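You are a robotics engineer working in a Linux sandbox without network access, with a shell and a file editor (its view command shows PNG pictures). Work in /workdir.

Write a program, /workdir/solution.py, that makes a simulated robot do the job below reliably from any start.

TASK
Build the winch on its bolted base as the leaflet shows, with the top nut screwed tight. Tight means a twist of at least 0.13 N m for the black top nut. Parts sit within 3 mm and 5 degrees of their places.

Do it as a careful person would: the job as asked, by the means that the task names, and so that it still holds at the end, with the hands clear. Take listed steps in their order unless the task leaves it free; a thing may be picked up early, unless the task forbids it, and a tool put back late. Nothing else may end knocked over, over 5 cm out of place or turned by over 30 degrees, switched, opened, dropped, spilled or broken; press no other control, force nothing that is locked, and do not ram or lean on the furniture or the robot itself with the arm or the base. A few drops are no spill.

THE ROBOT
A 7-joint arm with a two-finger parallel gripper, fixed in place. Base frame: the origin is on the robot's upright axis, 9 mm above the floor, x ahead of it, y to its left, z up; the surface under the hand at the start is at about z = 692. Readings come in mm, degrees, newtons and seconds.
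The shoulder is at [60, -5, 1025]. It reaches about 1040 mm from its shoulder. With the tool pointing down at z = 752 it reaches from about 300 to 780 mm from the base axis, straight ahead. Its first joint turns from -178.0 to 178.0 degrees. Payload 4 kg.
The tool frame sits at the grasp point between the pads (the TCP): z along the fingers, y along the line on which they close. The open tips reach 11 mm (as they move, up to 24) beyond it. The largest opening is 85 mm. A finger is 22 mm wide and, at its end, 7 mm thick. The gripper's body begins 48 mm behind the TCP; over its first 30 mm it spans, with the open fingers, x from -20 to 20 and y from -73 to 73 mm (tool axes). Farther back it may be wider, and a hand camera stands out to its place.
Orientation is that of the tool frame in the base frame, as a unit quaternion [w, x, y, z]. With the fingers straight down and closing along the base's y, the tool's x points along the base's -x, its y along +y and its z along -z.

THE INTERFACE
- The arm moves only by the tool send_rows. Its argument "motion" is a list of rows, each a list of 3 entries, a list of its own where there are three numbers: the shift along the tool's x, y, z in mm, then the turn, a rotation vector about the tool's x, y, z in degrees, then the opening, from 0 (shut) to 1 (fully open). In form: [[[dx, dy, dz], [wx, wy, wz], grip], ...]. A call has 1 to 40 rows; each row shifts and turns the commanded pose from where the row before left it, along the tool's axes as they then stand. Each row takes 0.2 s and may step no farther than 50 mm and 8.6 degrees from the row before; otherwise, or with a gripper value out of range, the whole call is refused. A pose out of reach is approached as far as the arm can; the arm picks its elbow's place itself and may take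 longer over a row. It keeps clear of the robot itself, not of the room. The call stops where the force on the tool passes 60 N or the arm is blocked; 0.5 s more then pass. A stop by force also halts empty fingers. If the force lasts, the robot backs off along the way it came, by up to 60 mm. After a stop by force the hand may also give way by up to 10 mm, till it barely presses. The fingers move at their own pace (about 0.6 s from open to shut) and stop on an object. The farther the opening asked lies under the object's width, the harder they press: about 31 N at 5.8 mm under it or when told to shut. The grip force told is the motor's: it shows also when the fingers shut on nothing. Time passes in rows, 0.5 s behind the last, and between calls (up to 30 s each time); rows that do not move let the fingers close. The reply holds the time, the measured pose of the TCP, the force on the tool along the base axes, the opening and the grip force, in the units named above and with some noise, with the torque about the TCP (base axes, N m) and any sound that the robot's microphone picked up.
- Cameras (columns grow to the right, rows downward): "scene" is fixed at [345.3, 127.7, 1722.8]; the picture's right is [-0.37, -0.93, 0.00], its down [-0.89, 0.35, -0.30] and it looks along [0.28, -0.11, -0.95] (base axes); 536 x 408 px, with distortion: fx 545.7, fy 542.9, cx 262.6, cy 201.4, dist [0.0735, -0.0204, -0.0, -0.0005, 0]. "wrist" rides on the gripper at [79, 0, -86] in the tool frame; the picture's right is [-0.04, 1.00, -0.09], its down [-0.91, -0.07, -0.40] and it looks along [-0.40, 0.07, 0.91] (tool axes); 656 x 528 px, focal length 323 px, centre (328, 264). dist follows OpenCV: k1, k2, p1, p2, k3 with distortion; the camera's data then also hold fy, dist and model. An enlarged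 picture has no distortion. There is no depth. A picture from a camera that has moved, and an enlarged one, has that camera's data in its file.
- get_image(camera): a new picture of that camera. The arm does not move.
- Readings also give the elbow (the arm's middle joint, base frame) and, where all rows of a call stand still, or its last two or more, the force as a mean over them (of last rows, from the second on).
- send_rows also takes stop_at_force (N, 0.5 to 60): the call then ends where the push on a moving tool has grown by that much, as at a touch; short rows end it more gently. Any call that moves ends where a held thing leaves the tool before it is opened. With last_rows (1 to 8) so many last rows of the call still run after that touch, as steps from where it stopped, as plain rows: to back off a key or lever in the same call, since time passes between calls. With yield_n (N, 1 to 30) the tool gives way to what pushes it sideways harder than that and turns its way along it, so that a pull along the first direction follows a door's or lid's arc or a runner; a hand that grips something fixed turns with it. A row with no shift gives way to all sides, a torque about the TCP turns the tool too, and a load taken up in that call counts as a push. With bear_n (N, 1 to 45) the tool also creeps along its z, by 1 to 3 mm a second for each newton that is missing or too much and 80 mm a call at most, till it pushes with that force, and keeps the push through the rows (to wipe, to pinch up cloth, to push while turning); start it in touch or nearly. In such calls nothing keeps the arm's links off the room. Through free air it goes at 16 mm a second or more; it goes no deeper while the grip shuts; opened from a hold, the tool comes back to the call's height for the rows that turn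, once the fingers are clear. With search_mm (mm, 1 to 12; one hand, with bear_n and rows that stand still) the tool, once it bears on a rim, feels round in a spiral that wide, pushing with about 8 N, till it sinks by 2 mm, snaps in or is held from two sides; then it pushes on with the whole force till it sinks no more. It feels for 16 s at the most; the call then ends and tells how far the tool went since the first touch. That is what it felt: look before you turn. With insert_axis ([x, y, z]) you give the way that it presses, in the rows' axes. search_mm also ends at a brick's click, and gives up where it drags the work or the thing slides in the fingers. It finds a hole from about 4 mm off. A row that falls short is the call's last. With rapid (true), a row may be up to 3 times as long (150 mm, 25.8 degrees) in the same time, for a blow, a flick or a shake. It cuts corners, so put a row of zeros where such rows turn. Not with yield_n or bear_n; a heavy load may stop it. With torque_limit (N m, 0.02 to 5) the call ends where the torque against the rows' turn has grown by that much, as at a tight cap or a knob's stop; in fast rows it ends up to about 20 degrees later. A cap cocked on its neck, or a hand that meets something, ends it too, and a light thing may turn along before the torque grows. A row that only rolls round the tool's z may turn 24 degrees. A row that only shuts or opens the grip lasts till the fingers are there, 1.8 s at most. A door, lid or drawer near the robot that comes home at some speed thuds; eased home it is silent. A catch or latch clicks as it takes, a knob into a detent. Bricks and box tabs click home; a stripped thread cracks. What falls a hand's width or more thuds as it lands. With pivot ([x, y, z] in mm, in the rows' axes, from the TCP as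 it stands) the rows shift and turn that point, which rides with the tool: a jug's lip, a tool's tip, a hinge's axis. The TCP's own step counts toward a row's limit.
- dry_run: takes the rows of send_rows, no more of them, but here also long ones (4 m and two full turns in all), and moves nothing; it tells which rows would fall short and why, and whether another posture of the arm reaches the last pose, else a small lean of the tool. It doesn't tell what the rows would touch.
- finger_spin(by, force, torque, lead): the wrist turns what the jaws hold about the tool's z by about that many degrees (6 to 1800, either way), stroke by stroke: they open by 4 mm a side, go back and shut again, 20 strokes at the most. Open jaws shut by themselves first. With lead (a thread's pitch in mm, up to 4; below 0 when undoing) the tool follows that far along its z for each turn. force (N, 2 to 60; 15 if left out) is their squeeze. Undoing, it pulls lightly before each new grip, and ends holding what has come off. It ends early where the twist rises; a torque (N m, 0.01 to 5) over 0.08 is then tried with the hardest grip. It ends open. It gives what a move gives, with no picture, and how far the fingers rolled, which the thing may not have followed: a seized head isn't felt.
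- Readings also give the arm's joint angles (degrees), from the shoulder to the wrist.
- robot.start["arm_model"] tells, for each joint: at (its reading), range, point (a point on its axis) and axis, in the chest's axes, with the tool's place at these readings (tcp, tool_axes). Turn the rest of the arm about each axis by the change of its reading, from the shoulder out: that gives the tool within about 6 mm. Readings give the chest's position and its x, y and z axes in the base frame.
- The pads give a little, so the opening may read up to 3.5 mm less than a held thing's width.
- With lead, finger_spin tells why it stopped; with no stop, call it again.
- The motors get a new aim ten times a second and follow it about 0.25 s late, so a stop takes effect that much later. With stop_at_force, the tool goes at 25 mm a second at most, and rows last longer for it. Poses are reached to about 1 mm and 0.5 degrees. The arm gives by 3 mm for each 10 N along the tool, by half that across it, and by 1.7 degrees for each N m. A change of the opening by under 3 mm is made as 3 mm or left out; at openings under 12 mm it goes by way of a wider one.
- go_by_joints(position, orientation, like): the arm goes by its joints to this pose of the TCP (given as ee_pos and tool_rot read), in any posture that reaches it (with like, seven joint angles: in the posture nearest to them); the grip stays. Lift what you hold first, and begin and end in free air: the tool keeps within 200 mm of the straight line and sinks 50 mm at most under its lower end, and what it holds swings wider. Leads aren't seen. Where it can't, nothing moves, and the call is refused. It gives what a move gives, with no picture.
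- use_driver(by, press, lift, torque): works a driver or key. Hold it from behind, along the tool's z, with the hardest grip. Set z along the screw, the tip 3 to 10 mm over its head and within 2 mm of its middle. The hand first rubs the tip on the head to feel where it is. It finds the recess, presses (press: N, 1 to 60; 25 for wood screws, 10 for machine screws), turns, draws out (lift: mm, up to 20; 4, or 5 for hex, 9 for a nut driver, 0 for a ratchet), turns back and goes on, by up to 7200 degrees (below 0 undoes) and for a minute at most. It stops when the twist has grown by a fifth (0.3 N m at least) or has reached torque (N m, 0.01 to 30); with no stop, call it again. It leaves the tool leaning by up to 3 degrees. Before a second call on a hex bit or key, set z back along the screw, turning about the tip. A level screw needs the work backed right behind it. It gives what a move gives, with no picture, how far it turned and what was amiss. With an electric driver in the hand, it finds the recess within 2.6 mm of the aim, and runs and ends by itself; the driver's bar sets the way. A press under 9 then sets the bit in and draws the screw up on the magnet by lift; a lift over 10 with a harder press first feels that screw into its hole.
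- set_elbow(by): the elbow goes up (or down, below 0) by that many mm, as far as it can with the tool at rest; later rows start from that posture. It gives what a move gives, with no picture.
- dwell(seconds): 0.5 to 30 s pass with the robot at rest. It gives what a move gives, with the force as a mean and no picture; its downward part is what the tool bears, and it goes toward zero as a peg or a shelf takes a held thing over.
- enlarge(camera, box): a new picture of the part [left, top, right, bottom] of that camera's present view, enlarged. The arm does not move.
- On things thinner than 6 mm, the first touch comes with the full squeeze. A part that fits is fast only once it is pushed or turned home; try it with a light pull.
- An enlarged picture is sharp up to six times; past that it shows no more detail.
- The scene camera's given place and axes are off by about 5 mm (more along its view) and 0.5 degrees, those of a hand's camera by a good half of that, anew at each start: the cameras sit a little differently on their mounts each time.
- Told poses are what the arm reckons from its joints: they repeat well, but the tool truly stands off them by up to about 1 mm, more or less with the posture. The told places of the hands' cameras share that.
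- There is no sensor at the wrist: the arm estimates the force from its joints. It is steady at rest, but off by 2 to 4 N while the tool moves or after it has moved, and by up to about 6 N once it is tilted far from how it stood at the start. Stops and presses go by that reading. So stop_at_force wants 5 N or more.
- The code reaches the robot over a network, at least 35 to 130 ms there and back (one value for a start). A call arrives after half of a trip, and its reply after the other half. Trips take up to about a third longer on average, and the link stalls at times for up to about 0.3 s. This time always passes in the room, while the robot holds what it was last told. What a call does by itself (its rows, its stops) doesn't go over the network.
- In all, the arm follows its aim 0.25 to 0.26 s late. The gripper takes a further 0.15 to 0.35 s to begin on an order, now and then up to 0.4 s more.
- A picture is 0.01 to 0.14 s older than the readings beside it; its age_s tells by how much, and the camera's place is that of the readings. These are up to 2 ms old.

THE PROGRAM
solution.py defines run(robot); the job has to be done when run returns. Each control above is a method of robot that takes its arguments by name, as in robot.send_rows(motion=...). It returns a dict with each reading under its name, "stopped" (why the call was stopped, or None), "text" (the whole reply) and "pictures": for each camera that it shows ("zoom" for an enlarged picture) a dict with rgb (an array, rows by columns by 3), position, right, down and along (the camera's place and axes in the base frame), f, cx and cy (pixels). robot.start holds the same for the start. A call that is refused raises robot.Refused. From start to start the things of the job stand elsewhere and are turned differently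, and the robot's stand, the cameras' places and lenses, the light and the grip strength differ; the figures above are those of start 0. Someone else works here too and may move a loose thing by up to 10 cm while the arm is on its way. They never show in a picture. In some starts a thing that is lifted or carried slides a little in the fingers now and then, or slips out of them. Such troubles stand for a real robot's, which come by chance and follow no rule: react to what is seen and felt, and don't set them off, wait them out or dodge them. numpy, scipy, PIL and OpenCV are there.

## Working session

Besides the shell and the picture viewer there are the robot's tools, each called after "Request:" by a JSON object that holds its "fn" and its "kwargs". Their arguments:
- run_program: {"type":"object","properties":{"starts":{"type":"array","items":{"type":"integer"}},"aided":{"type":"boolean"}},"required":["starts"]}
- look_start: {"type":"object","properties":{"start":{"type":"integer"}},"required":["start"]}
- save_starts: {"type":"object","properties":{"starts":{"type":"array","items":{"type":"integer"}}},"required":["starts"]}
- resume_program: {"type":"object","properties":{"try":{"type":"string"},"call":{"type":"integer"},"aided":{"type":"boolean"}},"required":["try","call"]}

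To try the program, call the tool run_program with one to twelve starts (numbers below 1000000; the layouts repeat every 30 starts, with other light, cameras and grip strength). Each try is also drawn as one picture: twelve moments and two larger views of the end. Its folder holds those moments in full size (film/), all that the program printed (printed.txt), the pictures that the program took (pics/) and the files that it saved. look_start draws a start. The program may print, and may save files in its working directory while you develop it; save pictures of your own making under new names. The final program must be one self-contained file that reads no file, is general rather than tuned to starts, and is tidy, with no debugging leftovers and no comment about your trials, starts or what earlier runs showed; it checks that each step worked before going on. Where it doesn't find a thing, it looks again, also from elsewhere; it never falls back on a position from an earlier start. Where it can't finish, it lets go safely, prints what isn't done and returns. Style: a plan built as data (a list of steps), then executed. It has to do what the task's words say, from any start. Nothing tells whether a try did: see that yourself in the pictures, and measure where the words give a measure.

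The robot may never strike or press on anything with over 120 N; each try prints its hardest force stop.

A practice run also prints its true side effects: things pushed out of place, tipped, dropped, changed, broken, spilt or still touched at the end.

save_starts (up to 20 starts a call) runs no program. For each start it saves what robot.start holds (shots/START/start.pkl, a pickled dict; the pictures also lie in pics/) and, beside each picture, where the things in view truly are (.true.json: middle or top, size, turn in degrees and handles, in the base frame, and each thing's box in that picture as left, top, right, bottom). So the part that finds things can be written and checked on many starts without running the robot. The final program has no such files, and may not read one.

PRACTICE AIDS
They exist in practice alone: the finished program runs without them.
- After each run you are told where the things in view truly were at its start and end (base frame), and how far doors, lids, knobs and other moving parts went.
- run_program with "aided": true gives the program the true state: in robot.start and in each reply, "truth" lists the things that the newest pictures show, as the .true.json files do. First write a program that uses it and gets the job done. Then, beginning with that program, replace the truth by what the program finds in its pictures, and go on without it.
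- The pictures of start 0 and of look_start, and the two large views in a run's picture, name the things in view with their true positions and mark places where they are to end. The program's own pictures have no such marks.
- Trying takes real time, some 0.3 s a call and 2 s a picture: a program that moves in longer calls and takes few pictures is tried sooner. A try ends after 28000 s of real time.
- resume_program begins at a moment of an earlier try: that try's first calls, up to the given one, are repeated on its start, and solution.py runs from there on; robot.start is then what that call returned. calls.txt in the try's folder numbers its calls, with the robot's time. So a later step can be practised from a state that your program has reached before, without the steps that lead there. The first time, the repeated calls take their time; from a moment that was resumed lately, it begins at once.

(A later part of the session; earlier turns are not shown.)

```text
                                                                                                                                                                                                                                                                                                                                                                                                                                                                                                                                                                                                                                                                                                                                                                                                                                                                                                                                                                                                                                                                                                                                                                                                                                                                                                                                                                                                                                                                         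                                                                                                                                                                                                                                                                                                                                                                                                                                                                                                                                                                                                                                                                                                                                                                                                                                                                                                                                                                                                                                                                                                      
real 40 s, cpu 1 s

start 3: the program ran to its end; ended at 23 s after 32 calls; force stops 0; side effects: none; picture: runs/012_start3/film.png
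truly, at the start (base frame, mm): brass gear middle [487.0, 166.0, 852.0], turned -122.0 degrees; brass gear middle [379.0, 56.0, 852.0], turned 27.0 degrees; white thrust washer middle [456.0, -159.0, 868.0], turned -114.0 degrees; roller bearing middle [623.0, -270.0, 854.0], turned 19.0 degrees; roller bearing middle [555.0, 110.0, 854.0], turned 85.0 degrees; blue spacer middle [432.0, 409.0, 851.0], turned -14.0 degrees; winch drum middle [728.0, 181.0, 876.0], turned -21.0 degrees; black lower jaw middle [534.0, -271.0, 853.0], turned -106.0 degrees; red stripper ring middle [721.0, 349.0, 851.0], turned -126.0 degrees; silver upper jaw middle [715.0, -14.0, 852.0], turned -27.0 degrees; feeder arm middle [366.0, -176.0, 851.0], turned -95.0 degrees; winch spindle middle [439.0, -88.0, 887.0], turned -131.0 degrees; black top nut middle [383.0, -38.0, 853.0], turned 165.0 degrees; wooden parts holder middle [431.0, -245.0, 867.0], turned -106.0 degrees
truly, at the end (base frame, mm): brass gear middle [487.0, 166.0, 852.0], turned -122.0 degrees; brass gear middle [379.0, 56.0, 852.0], turned 27.0 degrees; white thrust washer middle [456.0, -159.0, 868.0], turned -114.0 degrees; roller bearing middle [623.0, -270.0, 854.0], turned 19.0 degrees; roller bearing middle [555.0, 110.0, 854.0], turned 85.0 degrees; blue spacer middle [432.0, 409.0, 851.0], turned -14.0 degrees; winch drum middle [728.0, 181.0, 876.0], turned -21.0 degrees; black lower jaw middle [534.0, -271.0, 853.0], turned -106.0 degrees; red stripper ring middle [721.0, 349.0, 851.0], turned -126.0 degrees; silver upper jaw middle [715.0, -14.0, 852.0], turned -27.0 degrees; feeder arm middle [366.0, -176.0, 851.0], turned -95.0 degrees; winch spindle middle [439.0, -88.0, 887.0], turned -131.0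 degrees; black top nut middle [383.0, -38.0, 853.0], turned 165.0 degrees
                                                                                                                                                                                                                                                                                                                                                                                                                                                                                                                                                                                                                                                                                                                                                                                                                                                                                                                                                                                                                                                                                                                                                                                                                                                                                                                                                                                                                                                                                                                                                                                                                                                                                                                                                                                                                                                                                                                                                                                                                                                                                                                                                                                                                                                                                                                                                                                                                     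                                                                                                                                                          
real 36 s, cpu 1 s

start 5: the program ran to its end; ended at 21 s after 32 calls; force stops 0; side effects: none; picture: runs/012_start5/film.png
truly, at the start (base frame, mm): brass gear middle [714.0, 302.0, 671.0], turned 7.0 degrees; brass gear middle [648.0, 325.0, 671.0], turned 84.0 degrees; white thrust washer middle [530.0, -149.0, 685.0], turned 84.0 degrees; roller bearing middle [567.0, 216.0, 673.0], turned -112.0 degrees; roller bearing middle [430.0, -38.0, 673.0], turned -95.0 degrees; blue spacer middle [428.0, 184.0, 670.0], turned -122.0 degrees; winch drum middle [741.0, 204.0, 692.0], turned -72.0 degrees; black lower jaw middle [605.0, 392.0, 672.0], turned -105.0 degrees; red stripper ring middle [704.0, -155.0, 670.0], turned 40.0 degrees; silver upper jaw middle [660.0, -293.0, 671.0], turned -72.0 degrees; feeder arm middle [589.0, -48.0, 680.0], turned 137.0 degrees; winch spindle middle [763.0, -270.0, 702.0], turned 102.0 degrees; black top nut middle [773.0, 32.0, 671.0], turned -125.0 degrees; bottle cap middle [462.0, 319.0, 844.0], turned 13.0 degrees; vinegar bottle middle [462.0, 319.0, 758.0], turned 13.0 degrees
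truly, at the end (base frame, mm): brass gear middle [714.0, 302.0, 671.0], turned 7.0 degrees; brass gear middle [648.0, 325.0, 671.0], turned 84.0 degrees; white thrust washer middle [530.0, -149.0, 685.0], turned 84.0 degrees; roller bearing middle [567.0, 216.0, 673.0], turned -112.0 degrees; roller bearing middle [430.0, -38.0, 673.0], turned -95.0 degrees; blue spacer middle [428.0, 184.0, 670.0], turned -122.0 degrees; winch drum middle [741.0, 204.0, 692.0], turned -72.0 degrees; black lower jaw middle [605.0, 392.0, 672.0], turned -105.0 degrees; red stripper ring middle [704.0, -155.0, 670.0], turned 40.0 degrees; silver upper jaw middle [660.0, -293.0, 671.0], turned -72.0 degrees; feeder arm middle [589.0, -48.0, 680.0], turned 137.0 degrees; winch spindle middle [763.0, -270.0, 702.0], turned 102.0 degrees; black top nut middle [773.0, 32.0, 671.0], turned -125.0 degrees; bottle cap middle [462.0, 319.0, 844.0], turned 13.0 degrees; vinegar bottle middle [462.0, 319.0, 758.0], turned 13.0 degrees
                                                                                                                                                                                                                                                                                                                                                                                                                                                                                                                                                                                                                                                                                                                                                                                                                                                                                                                                                                                                                                                                                                                                                                                                                                                                                                                                                                                                                              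                                                                                                                                                                                                                                                                                                                                                                                                                                                                                                                                                                                                                                                                                                                                                                                                                                                                                                                                                                                                                                                                                                                                                 
real 36 s, cpu 1 s

start 7: the program ran to its end; ended at 20 s after 32 calls; force stops 0; side effects: none; picture: runs/012_start7/film.png
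truly, at the start (base frame, mm): brass gear middle [682.0, -282.0, 751.0], turned -40.0 degrees; brass gear middle [577.0, -293.0, 751.0], turned -43.0 degrees; white thrust washer middle [509.0, -124.0, 768.0], turned 60.0 degrees; roller bearing middle [620.0, 199.0, 753.0], turned -40.0 degrees; roller bearing middle [505.0, 233.0, 753.0], turned 72.0 degrees; blue spacer middle [720.0, 95.0, 750.0], turned 140.0 degrees; winch drum middle [598.0, 448.0, 776.0], turned 171.0 degrees; black lower jaw middle [653.0, 278.0, 753.0], turned -56.0 degrees; red stripper ring middle [619.0, -120.0, 750.0], turned 5.0 degrees; silver upper jaw middle [382.0, 52.0, 751.0], turned -109.0 degrees; feeder arm middle [388.0, -75.0, 750.0], turned -89.0 degrees; winch spindle middle [672.0, -87.0, 788.0], turned 7.0 degrees; black top nut middle [497.0, 179.0, 752.0], turned -81.0 degrees
truly, at the end (base frame, mm): brass gear middle [682.0, -282.0, 751.0], turned -40.0 degrees; brass gear middle [577.0, -293.0, 751.0], turned -43.0 degrees; white thrust washer middle [509.0, -124.0, 768.0], turned 60.0 degrees; roller bearing middle [620.0, 199.0, 753.0], turned -40.0 degrees; roller bearing middle [505.0, 233.0, 753.0], turned 72.0 degrees; blue spacer middle [720.0, 95.0, 750.0], turned 140.0 degrees; winch drum middle [598.0, 448.0, 776.0], turned 171.0 degrees; black lower jaw middle [653.0, 278.0, 753.0], turned -56.0 degrees; red stripper ring middle [619.0, -120.0, 750.0], turned 5.0 degrees; silver upper jaw middle [382.0, 52.0, 751.0], turned -109.0 degrees; feeder arm middle [388.0, -75.0, 750.0], turned -89.0 degrees; winch spindle middle [672.0, -87.0, 788.0], turned 7.0 degrees; black top nut middle [497.0, 179.0, 752.0], turned -81.0 degrees
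                                                                                                                                                                                                                                                                                                                                                                                                                                                                                                                                                                                                                                                                                                                                                                                                                                                                                                                                                                                                                                                                                                                                                                                                                                                                                                                                                                                                                                                                                                                                                                                                                                                                                                                                                                                                                                                                                                                                                                                                                                                                                                                                                                                                                                                                                                                                                                                                                                                                                                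                                                                               
real 38 s, cpu 1 s

start 8: the program ran to its end; ended at 22 s after 32 calls; force stops 0; side effects: none; picture: runs/012_start8/film.png
truly, at the start (base frame, mm): brass gear middle [574.0, 358.0, 778.0], turned 27.0 degrees; brass gear middle [574.0, 249.0, 778.0], turned -97.0 degrees; white thrust washer middle [482.0, -34.0, 794.0], turned -64.0 degrees; roller bearing middle [672.0, 282.0, 780.0], turned -39.0 degrees; roller bearing middle [494.0, 73.0, 780.0], turned 4.0 degrees; blue spacer middle [779.0, 110.0, 777.0], turned 5.0 degrees; winch drum middle [682.0, 406.0, 802.0], turned 7.0 degrees; black lower jaw middle [467.0, 228.0, 779.0], turned 3.0 degrees; red stripper ring middle [786.0, 216.0, 776.0], turned -137.0 degrees; silver upper jaw middle [720.0, -109.0, 778.0], turned 39.0 degrees; feeder arm middle [625.0, 35.0, 782.0], turned 133.0 degrees; winch spindle middle [553.0, -171.0, 825.0], turned 49.0 degrees; black top nut middle [396.0, 453.0, 778.0], turned 49.0 degrees; bottle cap middle [329.0, 302.0, 973.0], turned 78.0 degrees; vinegar bottle middle [329.0, 302.0, 875.0], turned 78.0 degrees; wooden parts holder middle [516.0, -117.0, 793.0], turned -68.0 degrees
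truly, at the end (base frame, mm): brass gear middle [574.0, 358.0, 778.0], turned 27.0 degrees; brass gear middle [574.0, 249.0, 778.0], turned -97.0 degrees; white thrust washer middle [482.0, -34.0, 794.0], turned -64.0 degrees; roller bearing middle [672.0, 282.0, 780.0], turned -39.0 degrees; roller bearing middle [494.0, 73.0, 780.0], turned 4.0 degrees; blue spacer middle [779.0, 110.0, 777.0], turned 5.0 degrees; winch drum middle [682.0, 406.0, 802.0], turned 7.0 degrees; black lower jaw middle [467.0, 228.0, 779.0], turned 3.0 degrees; red stripper ring middle [786.0, 216.0, 776.0], turned -137.0 degrees; silver upper jaw middle [720.0, -109.0, 778.0], turned 39.0 degrees; feeder arm middle [625.0, 35.0, 782.0], turned 133.0 degrees; winch spindle middle [553.0, -171.0, 825.0], turned 49.0 degrees; black top nut middle [396.0, 453.0, 778.0], turned 49.0 degrees; bottle cap middle [329.0, 302.0, 973.0], turned 78.0 degrees; vinegar bottle middle [329.0, 302.0, 875.0], turned 78.0 degrees
                                                                                                                                                                                                                                                                                                                                                                                                                                                                                                                                                                                                                                                                                                                                                                                                                                                                                                                                                                                                                                                                                                                                                                                                                                                                                                                                                                                                                                           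                                                                                                                                                                                                                                                                                                                                                                                                                                                                                                                                                                                                                                                                                                                                                                                                                                                                                                                                                                                                                                                                                                                                    
real 37 s, cpu 1 s

start 9: the program ran to its end; ended at 23 s after 32 calls; force stops 0; side effects: none; picture: runs/012_start9/film.png
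truly, at the start (base frame, mm): brass gear middle [398.0, -60.0, 665.0], turned 36.0 degrees; brass gear middle [723.0, 59.0, 665.0], turned 107.0 degrees; white thrust washer middle [534.0, -79.0, 681.0], turned -119.0 degrees; roller bearing middle [618.0, 277.0, 667.0], turned -163.0 degrees; roller bearing middle [457.0, 351.0, 667.0], turned -54.0 degrees; blue spacer middle [545.0, 189.0, 664.0], turned -17.0 degrees; winch drum middle [426.0, 167.0, 689.0], turned -174.0 degrees; black lower jaw middle [628.0, -75.0, 666.0], turned -27.0 degrees; red stripper ring middle [296.0, -183.0, 664.0], turned -21.0 degrees; silver upper jaw middle [734.0, 164.0, 665.0], turned -46.0 degrees; feeder arm middle [547.0, -310.0, 664.0], turned -162.0 degrees; winch spindle middle [637.0, -187.0, 700.0], turned -57.0 degrees; black top nut middle [572.0, 257.0, 666.0], turned 147.0 degrees
truly, at the end (base frame, mm): brass gear middle [398.0, -60.0, 665.0], turned 36.0 degrees; brass gear middle [723.0, 59.0, 665.0], turned 107.0 degrees; white thrust washer middle [534.0, -79.0, 681.0], turned -119.0 degrees; roller bearing middle [618.0, 277.0, 667.0], turned -163.0 degrees; roller bearing middle [457.0, 351.0, 667.0], turned -54.0 degrees; blue spacer middle [545.0, 189.0, 664.0], turned -17.0 degrees; winch drum middle [426.0, 167.0, 689.0], turned -174.0 degrees; black lower jaw middle [628.0, -75.0, 666.0], turned -27.0 degrees; red stripper ring middle [296.0, -183.0, 664.0], turned -21.0 degrees; silver upper jaw middle [734.0, 164.0, 665.0], turned -46.0 degrees; feeder arm middle [547.0, -310.0, 664.0], turned -162.0 degrees; winch spindle middle [637.0, -187.0, 700.0], turned -57.0 degrees; black top nut middle [572.0, 257.0, 666.0], turned 147.0 degrees
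                                                                                                                                                                                                                                                                                                                                                                                                                                                                                                                                                                                                                                                                                                                                                                                                                                                                                                                                                                                                                                                                                                                                                                                                                                                                                                                                                                                                                                                                                                                                                                                                                                                                                                                                                                                                                                                                                                                                                                                                                                                                                                                                                                                                                                                                                                                                                                                                                                                                                                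                                                                               
real 35 s, cpu 1 s

start 10: the program ran to its end; ended at 22 s after 32 calls; force stops 0; side effects: none; picture: runs/012_start10/film.png
truly, at the start (base frame, mm): brass gear middle [568.0, 196.0, 739.0], turned 163.0 degrees; brass gear middle [683.0, -66.0, 739.0], turned 93.0 degrees; white thrust washer middle [499.0, -207.0, 753.0], turned -84.0 degrees; roller bearing middle [515.0, 211.0, 741.0], turned 165.0 degrees; roller bearing middle [506.0, 108.0, 741.0], turned -170.0 degrees; blue spacer middle [727.0, 165.0, 738.0], turned 51.0 degrees; winch drum middle [647.0, 76.0, 760.0], turned -110.0 degrees; black lower jaw middle [291.0, -218.0, 740.0], turned 106.0 degrees; red stripper ring middle [694.0, -139.0, 737.0], turned -92.0 degrees; silver upper jaw middle [668.0, -240.0, 739.0], turned -103.0 degrees; feeder arm middle [558.0, -430.0, 738.0], turned 103.0 degrees; winch spindle middle [579.0, -257.0, 770.0], turned -169.0 degrees; black top nut middle [340.0, 96.0, 739.0], turned 15.0 degrees; wooden parts holder middle [474.0, -287.0, 752.0], turned -108.0 degrees
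truly, at the end (base frame, mm): brass gear middle [568.0, 196.0, 739.0], turned 163.0 degrees; brass gear middle [683.0, -66.0, 739.0], turned 93.0 degrees; white thrust washer middle [499.0, -207.0, 753.0], turned -84.0 degrees; roller bearing middle [515.0, 211.0, 741.0], turned 165.0 degrees; roller bearing middle [506.0, 108.0, 741.0], turned -170.0 degrees; blue spacer middle [727.0, 165.0, 738.0], turned 51.0 degrees; winch drum middle [647.0, 76.0, 760.0], turned -110.0 degrees; black lower jaw middle [291.0, -218.0, 740.0], turned 106.0 degrees; red stripper ring middle [694.0, -139.0, 737.0], turned -92.0 degrees; silver upper jaw middle [668.0, -240.0, 739.0], turned -103.0 degrees; feeder arm middle [558.0, -430.0, 738.0], turned 103.0 degrees; winch spindle middle [579.0, -257.0, 770.0], turned -169.0 degrees; black top nut middle [340.0, 96.0, 739.0], turned 15.0 degrees; bottle cap middle [356.0, 412.0, 917.0], turned -169.0 degrees; vinegar bottle middle [356.0, 412.0, 828.0], turned -169.0 degrees
                                                                                                                                                                                                                                                                                                                                                                                                                                                                                                                                                                                                                                                                                                                                                                                                                                                                                                                                                                                                                                                                                                                                                                                                                                                                                                                                                                                                                       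                                                                                                                                                                                                                                                                                                                                                                                                                                                                                                                                                                                                                                                                                                                                                                                                                                                                                                                                                                                                                                                                                                                                                        
real 40 s, cpu 1 s

start 11: the program ran to its end; ended at 23 s after 32 calls; force stops 0; side effects: none; picture: runs/012_start11/film.png
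truly, at the start (base frame, mm): brass gear middle [497.0, 277.0, 797.0], turned -166.0 degrees; brass gear middle [303.0, 313.0, 797.0], turned -23.0 degrees; white thrust washer middle [445.0, -76.0, 814.0], turned -85.0 degrees; roller bearing middle [533.0, 342.0, 799.0], turned 145.0 degrees; roller bearing middle [336.0, 175.0, 799.0], turned -2.0 degrees; blue spacer middle [757.0, -43.0, 796.0], turned 144.0 degrees; winch drum middle [692.0, 325.0, 823.0], turned -103.0 degrees; black lower jaw middle [458.0, 453.0, 798.0], turned -63.0 degrees; red stripper ring middle [633.0, -36.0, 795.0], turned -75.0 degrees; silver upper jaw middle [708.0, -161.0, 797.0], turned -156.0 degrees; feeder arm middle [531.0, 186.0, 802.0], turned 84.0 degrees; winch spindle middle [493.0, 51.0, 835.0], turned -28.0 degrees; black top nut middle [423.0, 188.0, 797.0], turned 178.0 degrees
truly, at the end (base frame, mm): brass gear middle [497.0, 277.0, 797.0], turned -166.0 degrees; brass gear middle [303.0, 313.0, 797.0], turned -23.0 degrees; white thrust washer middle [445.0, -76.0, 814.0], turned -85.0 degrees; roller bearing middle [533.0, 342.0, 799.0], turned 145.0 degrees; roller bearing middle [336.0, 175.0, 799.0], turned -2.0 degrees; blue spacer middle [757.0, -43.0, 796.0], turned 144.0 degrees; winch drum middle [692.0, 325.0, 823.0], turned -103.0 degrees; black lower jaw middle [458.0, 453.0, 798.0], turned -63.0 degrees; red stripper ring middle [633.0, -36.0, 795.0], turned -75.0 degrees; silver upper jaw middle [708.0, -161.0, 797.0], turned -156.0 degrees; feeder arm middle [531.0, 186.0, 802.0], turned 84.0 degrees; winch spindle middle [493.0, 51.0, 835.0], turned -28.0 degrees; black top nut middle [423.0, 188.0, 797.0], turned 178.0 degrees
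                                                                                                                                                                                                                                                                                                                                                                                                                                                                                                                                                                                                                                                                                                                                                                                                                                                                                                                                                                                                                                                                                                                                                                                                                                                                                                                                                                                                                                                                                                                                                                                                                                                                                                                                                                                                                                                                                                                                                                                                                                                                                                                                                                                                                                                                                                                                                                                                                                                                                                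                                                                               
real 38 s, cpu 1 s
```

```bash
cd /workdir && ls -R src tools | head -50 && ls runs && cat src/parts/00_head.py
```

```text
src:
dev.py
exp2.py
explib.py
parts
survey_exp.py

src/parts:
00_head.py
10_hand.py
40_arm.py

tools:
fit0.py
mont.py
showshots.py
truths.py
001_start0
003_start0
004_start0
005_start0
006_start2
007_start0
008_start0
009_start0
010_start0
011_start0
012_start0
012_start1
012_start10
012_start11
012_start2
012_start3
012_start5
012_start7
012_start8
012_start9
"""Builds the sheet winch on its bolted base, in the order of the leaflet.

Lengths are in mm and angles in degrees. The things are found by fitting their shapes to the
edges in pictures of the hand camera, which is first calibrated on the top of the winch's post.
"""
from collections import namedtuple
from functools import lru_cache
from itertools import product

import cv2
import numpy as np
from scipy import ndimage
from scipy.optimize import least_squares
from scipy.spatial.transform import Rotation


class Trouble(Exception):
    """A step didn't work; it may be tried again."""


class Slipped(Trouble):
    """The held part has left the fingers."""


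# ---------------------------------------------------------------- geometry

UP = np.array([0.0, 0.0, 1.0])


def turn(vector):
    return Rotation.from_rotvec(vector, degrees=True).as_matrix()


def turn_vector(matrix):
    return Rotation.from_matrix(matrix).as_rotvec(degrees=True)


def wrap(angle):
    return (angle + 180.0) % 360.0 - 180.0


def heading(vector):
    return float(np.degrees(np.arctan2(vector[1], vector[0])))


def polar(radius, angle, z=0.0):
    return np.array([radius * np.cos(np.radians(angle)), radius * np.sin(np.radians(angle)), z])


def length(vectors):
    return np.linalg.norm(vectors, axis=-1)


def unit(vectors):
    return vectors / np.maximum(length(vectors), 1e-9)[..., None]


def angle_between(a, b):
    return float(np.degrees(np.arccos(np.clip(unit(a) @ unit(b), -1, 1))))


def swing(a, b):
    """The smallest turn that takes direction a to direction b."""
    return turn(unit(np.cross(a, b)) * angle_between(a, b))


def steps(reach, step):
    """Evenly spaced values from -reach to reach, with zero among them."""
    count = int(np.ceil(reach / step))
    return np.arange(-count, count + 1) * float(step)


def grid(*axes):
    return np.stack(np.meshgrid(*axes, indexing="ij"), -1).reshape(-1, len(axes))


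def pointing_down(yaw, tilt=0.0):
    """Tool axes with the camera's side toward yaw and the fingers tipped that way by tilt."""
    return turn([0, 0, yaw]) @ np.diag([1.0, -1.0, -1.0]) @ turn([0, tilt, 0])


class Pose:
    """A place p and axes R."""

    def __init__(self, p, R=None):
        self.p = np.array(p, float)
        self.R = np.eye(3) if R is None else np.array(R, float)

    def __matmul__(self, other):
        return Pose(self.apply(other.p), self.R @ other.R)

    def apply(self, points):
        return np.asarray(points) @ self.R.T + self.p

    def inverse(self):
        return Pose(-self.R.T @ self.p, self.R.T)

    def shifted(self, by):
        return Pose(self.p + by, self.R)

    def at_height(self, z):
        return Pose([self.p[0], self.p[1], z], self.R)

    @property
    def yaw(self):
        return heading(self.R[:, 0])

    @property
    def lean(self):
        return angle_between(self.R[:, 2], UP)
```

```bash
cd /workdir && cat src/parts/10_hand.py src/parts/40_arm.py src/dev.py src/survey_exp.py
```

```text
# ---------------------------------------------------------------- the robot's own shape

FULL_GAP = 85.0
PAD_HALF_WIDTH = 11.0
SHOULDER = np.array([60.0, 0.0, 1025.0])
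UPPER_ARM, FOREARM, WRIST_TO_TCP = 420.8, 314.4, 309.5


def tip_reach(gap):
    """How far the finger tips stand beyond the TCP at this opening."""
    return 24.3 - 57.15 + np.sqrt(57.15 ** 2 - (gap / 2 - 5.2) ** 2)


def wedge(near, far):
    """The corners of a block between two rectangles, each given as (x0, x1, y0, y1, z)."""
    return np.array([[[[x, y, face[4]] for y in face[2:4]] for x in face[:2]] for face in (near, far)], float)


def finger_blocks(gap):
    half, tip = gap / 2, tip_reach(gap)
    knuckle = (-15, 15, half - 2, half + 32, tip - 47)
    link = (-20, 20, half * 0.75 - 2, half + 34, tip - 57)
    finger = [wedge((-11, 11, half, half + 7.5, tip), (-11, 11, half, half + 7.5, tip - 38)),
              wedge((-8, 8, half + 7, half + 13, tip - 5.5), (-8, 8, half + 7, half + 14, tip - 38)),
              wedge((-15, 15, half, half + 16, tip - 38), knuckle),
              wedge(knuckle, link),
              wedge(link, (-20, 20, 6, 72, -85))]
    palm = wedge((-15, 15, -24, 24, -48), (-15, 15, -42, 42, -85))
    return finger + [block * [1, -1, 1] for block in finger] + [palm]


BODY_BLOCKS = [wedge((-15, 15, -72, 72, -85), (-15, 15, -72, 72, -100)),
               wedge((-38, 38, -38, 38, -100), (-44, 44, -44, 44, -310)),
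               wedge((-53, -28, -18, 18, -85), (-53, -28, -18, 18, -122)),
               wedge((64, 104, -22, 22, -78), (38, 106, -22, 22, -120)),
               wedge((30, 82, -46, 46, -143), (30, 82, -46, 46, -168))]


def block_points(block, spacing):
    """Points all over the faces of a block."""
    ramps = []
    for axis in range(3):
        t = np.linspace(0, 1, int(length(np.diff(block, axis=axis)).max() / spacing) + 2)
        ramps.append(np.stack([1 - t, t], 1))
    points = np.einsum("ai,bj,ck,ijkx->abcx", *ramps, block)
    outside = np.ones(points.shape[:3], bool)
    outside[1:-1, 1:-1, 1:-1] = False
    return points[outside]


@lru_cache(maxsize=None)
def hand_points(gap):
    """Points on the hand at this opening, in the tool frame."""
    fingers = [block_points(b, 3.0 if b[..., 2].max() > 0 else 7.0) for b in finger_blocks(gap)]
    return np.concatenate(fingers + [block_points(b, 14.0) for b in BODY_BLOCKS])


def arm_joints(tool):
    """The places of elbow and wrist with the elbow up, or None where the tool is out of reach."""
    wrist = tool.apply([0, 0, -WRIST_TO_TCP])
    span = length(wrist - SHOULDER)
    if not 265 < span < 722 or length(wrist[:2] - SHOULDER[:2]) < 200:
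        return None
    along = unit(wrist - SHOULDER)
    run_out = (UPPER_ARM ** 2 - FOREARM ** 2 + span ** 2) / (2 * span)
    elbow = SHOULDER + along * run_out + unit(UP - along * along[2]) * np.sqrt(UPPER_ARM ** 2 - run_out ** 2)
    return (elbow, wrist) if angle_between(wrist - elbow, tool.R[:, 2]) < 110 else None


def azimuth(point):
    return heading(point[:2] - SHOULDER[:2])


def twist(tool):
    """The tool's yaw against the arm's direction; the last joint is mid-range at zero."""
    return wrap(tool.yaw - azimuth(tool.p))


def way(start, end, step=40.0):
    """Poses from start to end that go round the shoulder and keep the last joint in its range."""
    sweep = wrap(azimuth(end.p) - azimuth(start.p))
    spin = sweep + twist(end) - twist(start)
    first, last = (turn([0, 0, -pose.yaw]) @ pose.R for pose in (start, end))
    tip = turn_vector(first.T @ last)
    radii = [length(pose.p[:2] - SHOULDER[:2]) for pose in (start, end)]
    rise = end.p[2] - start.p[2]
    distance = length([np.radians(sweep) * max(radii), radii[1] - radii[0], rise])
    count = max(1, int(np.ceil(max(distance / step, (abs(spin) + length(tip)) / 7.5))))
    poses = []
    for t in np.arange(1, count + 1) / count:
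        place = polar(radii[0] + t * (radii[1] - radii[0]), azimuth(start.p) + t * sweep, start.p[2] + t * rise)
        axes = turn([0, 0, start.yaw + t * spin]) @ first @ turn(t * tip)
        poses.append(Pose(place + SHOULDER * [1, 1, 0], axes))
    return poses


# ---------------------------------------------------------------- the arm

class Arm:
    """Moves the tool to poses of the base frame and keeps the newest readings."""

    def __init__(self, robot):
        self.robot = robot
        self.read(robot.start)
        self.aim = self.tool
        self.opening = min(self.gap, FULL_GAP)

    def read(self, reply):
        w, x, y, z = reply["tool_rot"]
        self.tool = Pose(reply["ee_pos"], Rotation.from_quat([x, y, z, w]).as_matrix())
        self.gap = reply["finger_gap"]
        self.force = np.array(reply["contact_force"])
        self.joints = reply["joint angles"]
        return reply

    def follow(self, poses, **options):
        """Goes through the poses, one row each. Returns why the move was stopped, if it was."""
        for first in range(0, len(poses), 40):
            start, rows = self.aim, []
            for pose in poses[first:first + 40]:
                step = self.aim.inverse() @ pose
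                rows.append([step.p.tolist(), turn_vector(step.R).tolist(), self.opening / FULL_GAP])
                self.aim = pose
            stopped = self.read(self.robot.send_rows(motion=rows, **options))["stopped"]
            miss = self.aim.inverse() @ self.tool
            if stopped and "on the row's line" in stopped:
                line = unit(self.aim.p - start.p)
                self.aim = Pose(start.p + line * (line @ (self.tool.p - start.p)), start.R)
                return stopped
            if stopped or length(miss.p) > 8 or length(turn_vector(miss.R)) > 3:
                self.aim = self.tool
                return stopped or "the arm fell short"
        return None

    def move(self, goal, step=40.0, **options):
        return self.follow(way(self.aim, goal, step), **options)

    def go_by_joints(self, goal):
        """Goes to the pose in the posture with the elbow up and the wrist unwound."""
        x, y, z, w = Rotation.from_matrix(goal.R).as_quat().tolist()
        like = [azimuth(goal.p), 35, 0, 85, 0, 50, -twist(goal)]
        reply = self.read(self.robot.go_by_joints(position=goal.p.tolist(), orientation=[w, x, y, z], like=like))
        self.aim = self.tool if reply["stopped"] else goal
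        return reply["stopped"]

    def set_gap(self, gap):
        self.opening = float(np.clip(gap, 0, FULL_GAP))
        self.read(self.robot.send_rows(motion=[[[0, 0, 0], [0, 0, 0], self.opening / FULL_GAP]]))



_real_run = run
def run(robot):
    import pickle, time
    log = []
    def strip(r):
        return {k: ({c: {a: b for a, b in p.items() if a != 'rgb'} for c, p in v.items()} if k == 'pictures' else v) for k, v in r.items()}
    class Rec:
        start = robot.start
        Refused = robot.Refused
        def __getattr__(self, name):
            def call(**kw):
                try:
                    r = getattr(robot, name)(**kw)
                except robot.Refused as e:
                    log.append((name, kw, str(e))); print('  #%d REFUSED' % (len(log) - 1), name, str(e)[:150]); raise
                log.append((name, kw, strip(r)))
                odd = [l for l in r['text'].split('\n') if any(w in l for w in ('sound', 'thud', 'crack', 'reach', 'left'))]
                if odd: print('  #%d' % (len(log) - 1), odd)
                return r
            return call
    log.append(('start', {}, strip(robot.start)))
    globals()['dbg'] = lambda *a: print('  #%d' % (len(log) - 1), *a)
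    t0 = time.time()
    try:
        _real_run(Rec())
    finally:
        pickle.dump(log, open('log.pkl', 'wb'))
        print(' ' * 2500)
        print('real %.0f s, cpu %.0f s' % (time.time() - t0, time.process_time()), globals().get('SUMMARY', ''))
def run(robot):
    arm=Arm(robot); sc=robot.start['pictures']['scene']; z=arm.tool.p[2]
    c=sc['position']+sc['along']*(z-330-sc['position'][2])/sc['along'][2]; az=azimuth(c); print('centre',c,az)
    st=[Pose(polar(r,az+d,z)+[60,0,0],pointing_down(az+d,t)) for r,d,t in ((340,0,0),(340,-35,0),(520,-26,10),(520,0,10),(520,26,10),(340,35,0))]
    print(arm.move(arm.aim.shifted(UP*50)))
    print(arm.go_by_joints(st[0].shifted(UP*50)),arm.joints)
    for s in st:
        print(arm.move(s),arm.joints,(arm.tool.p-s.p).round(1),arm_joints(s) is not None)
        for y in (0,264):
            for x in (0,328): robot.enlarge(camera='wrist',box=[x,y,x+328,y+264])
```

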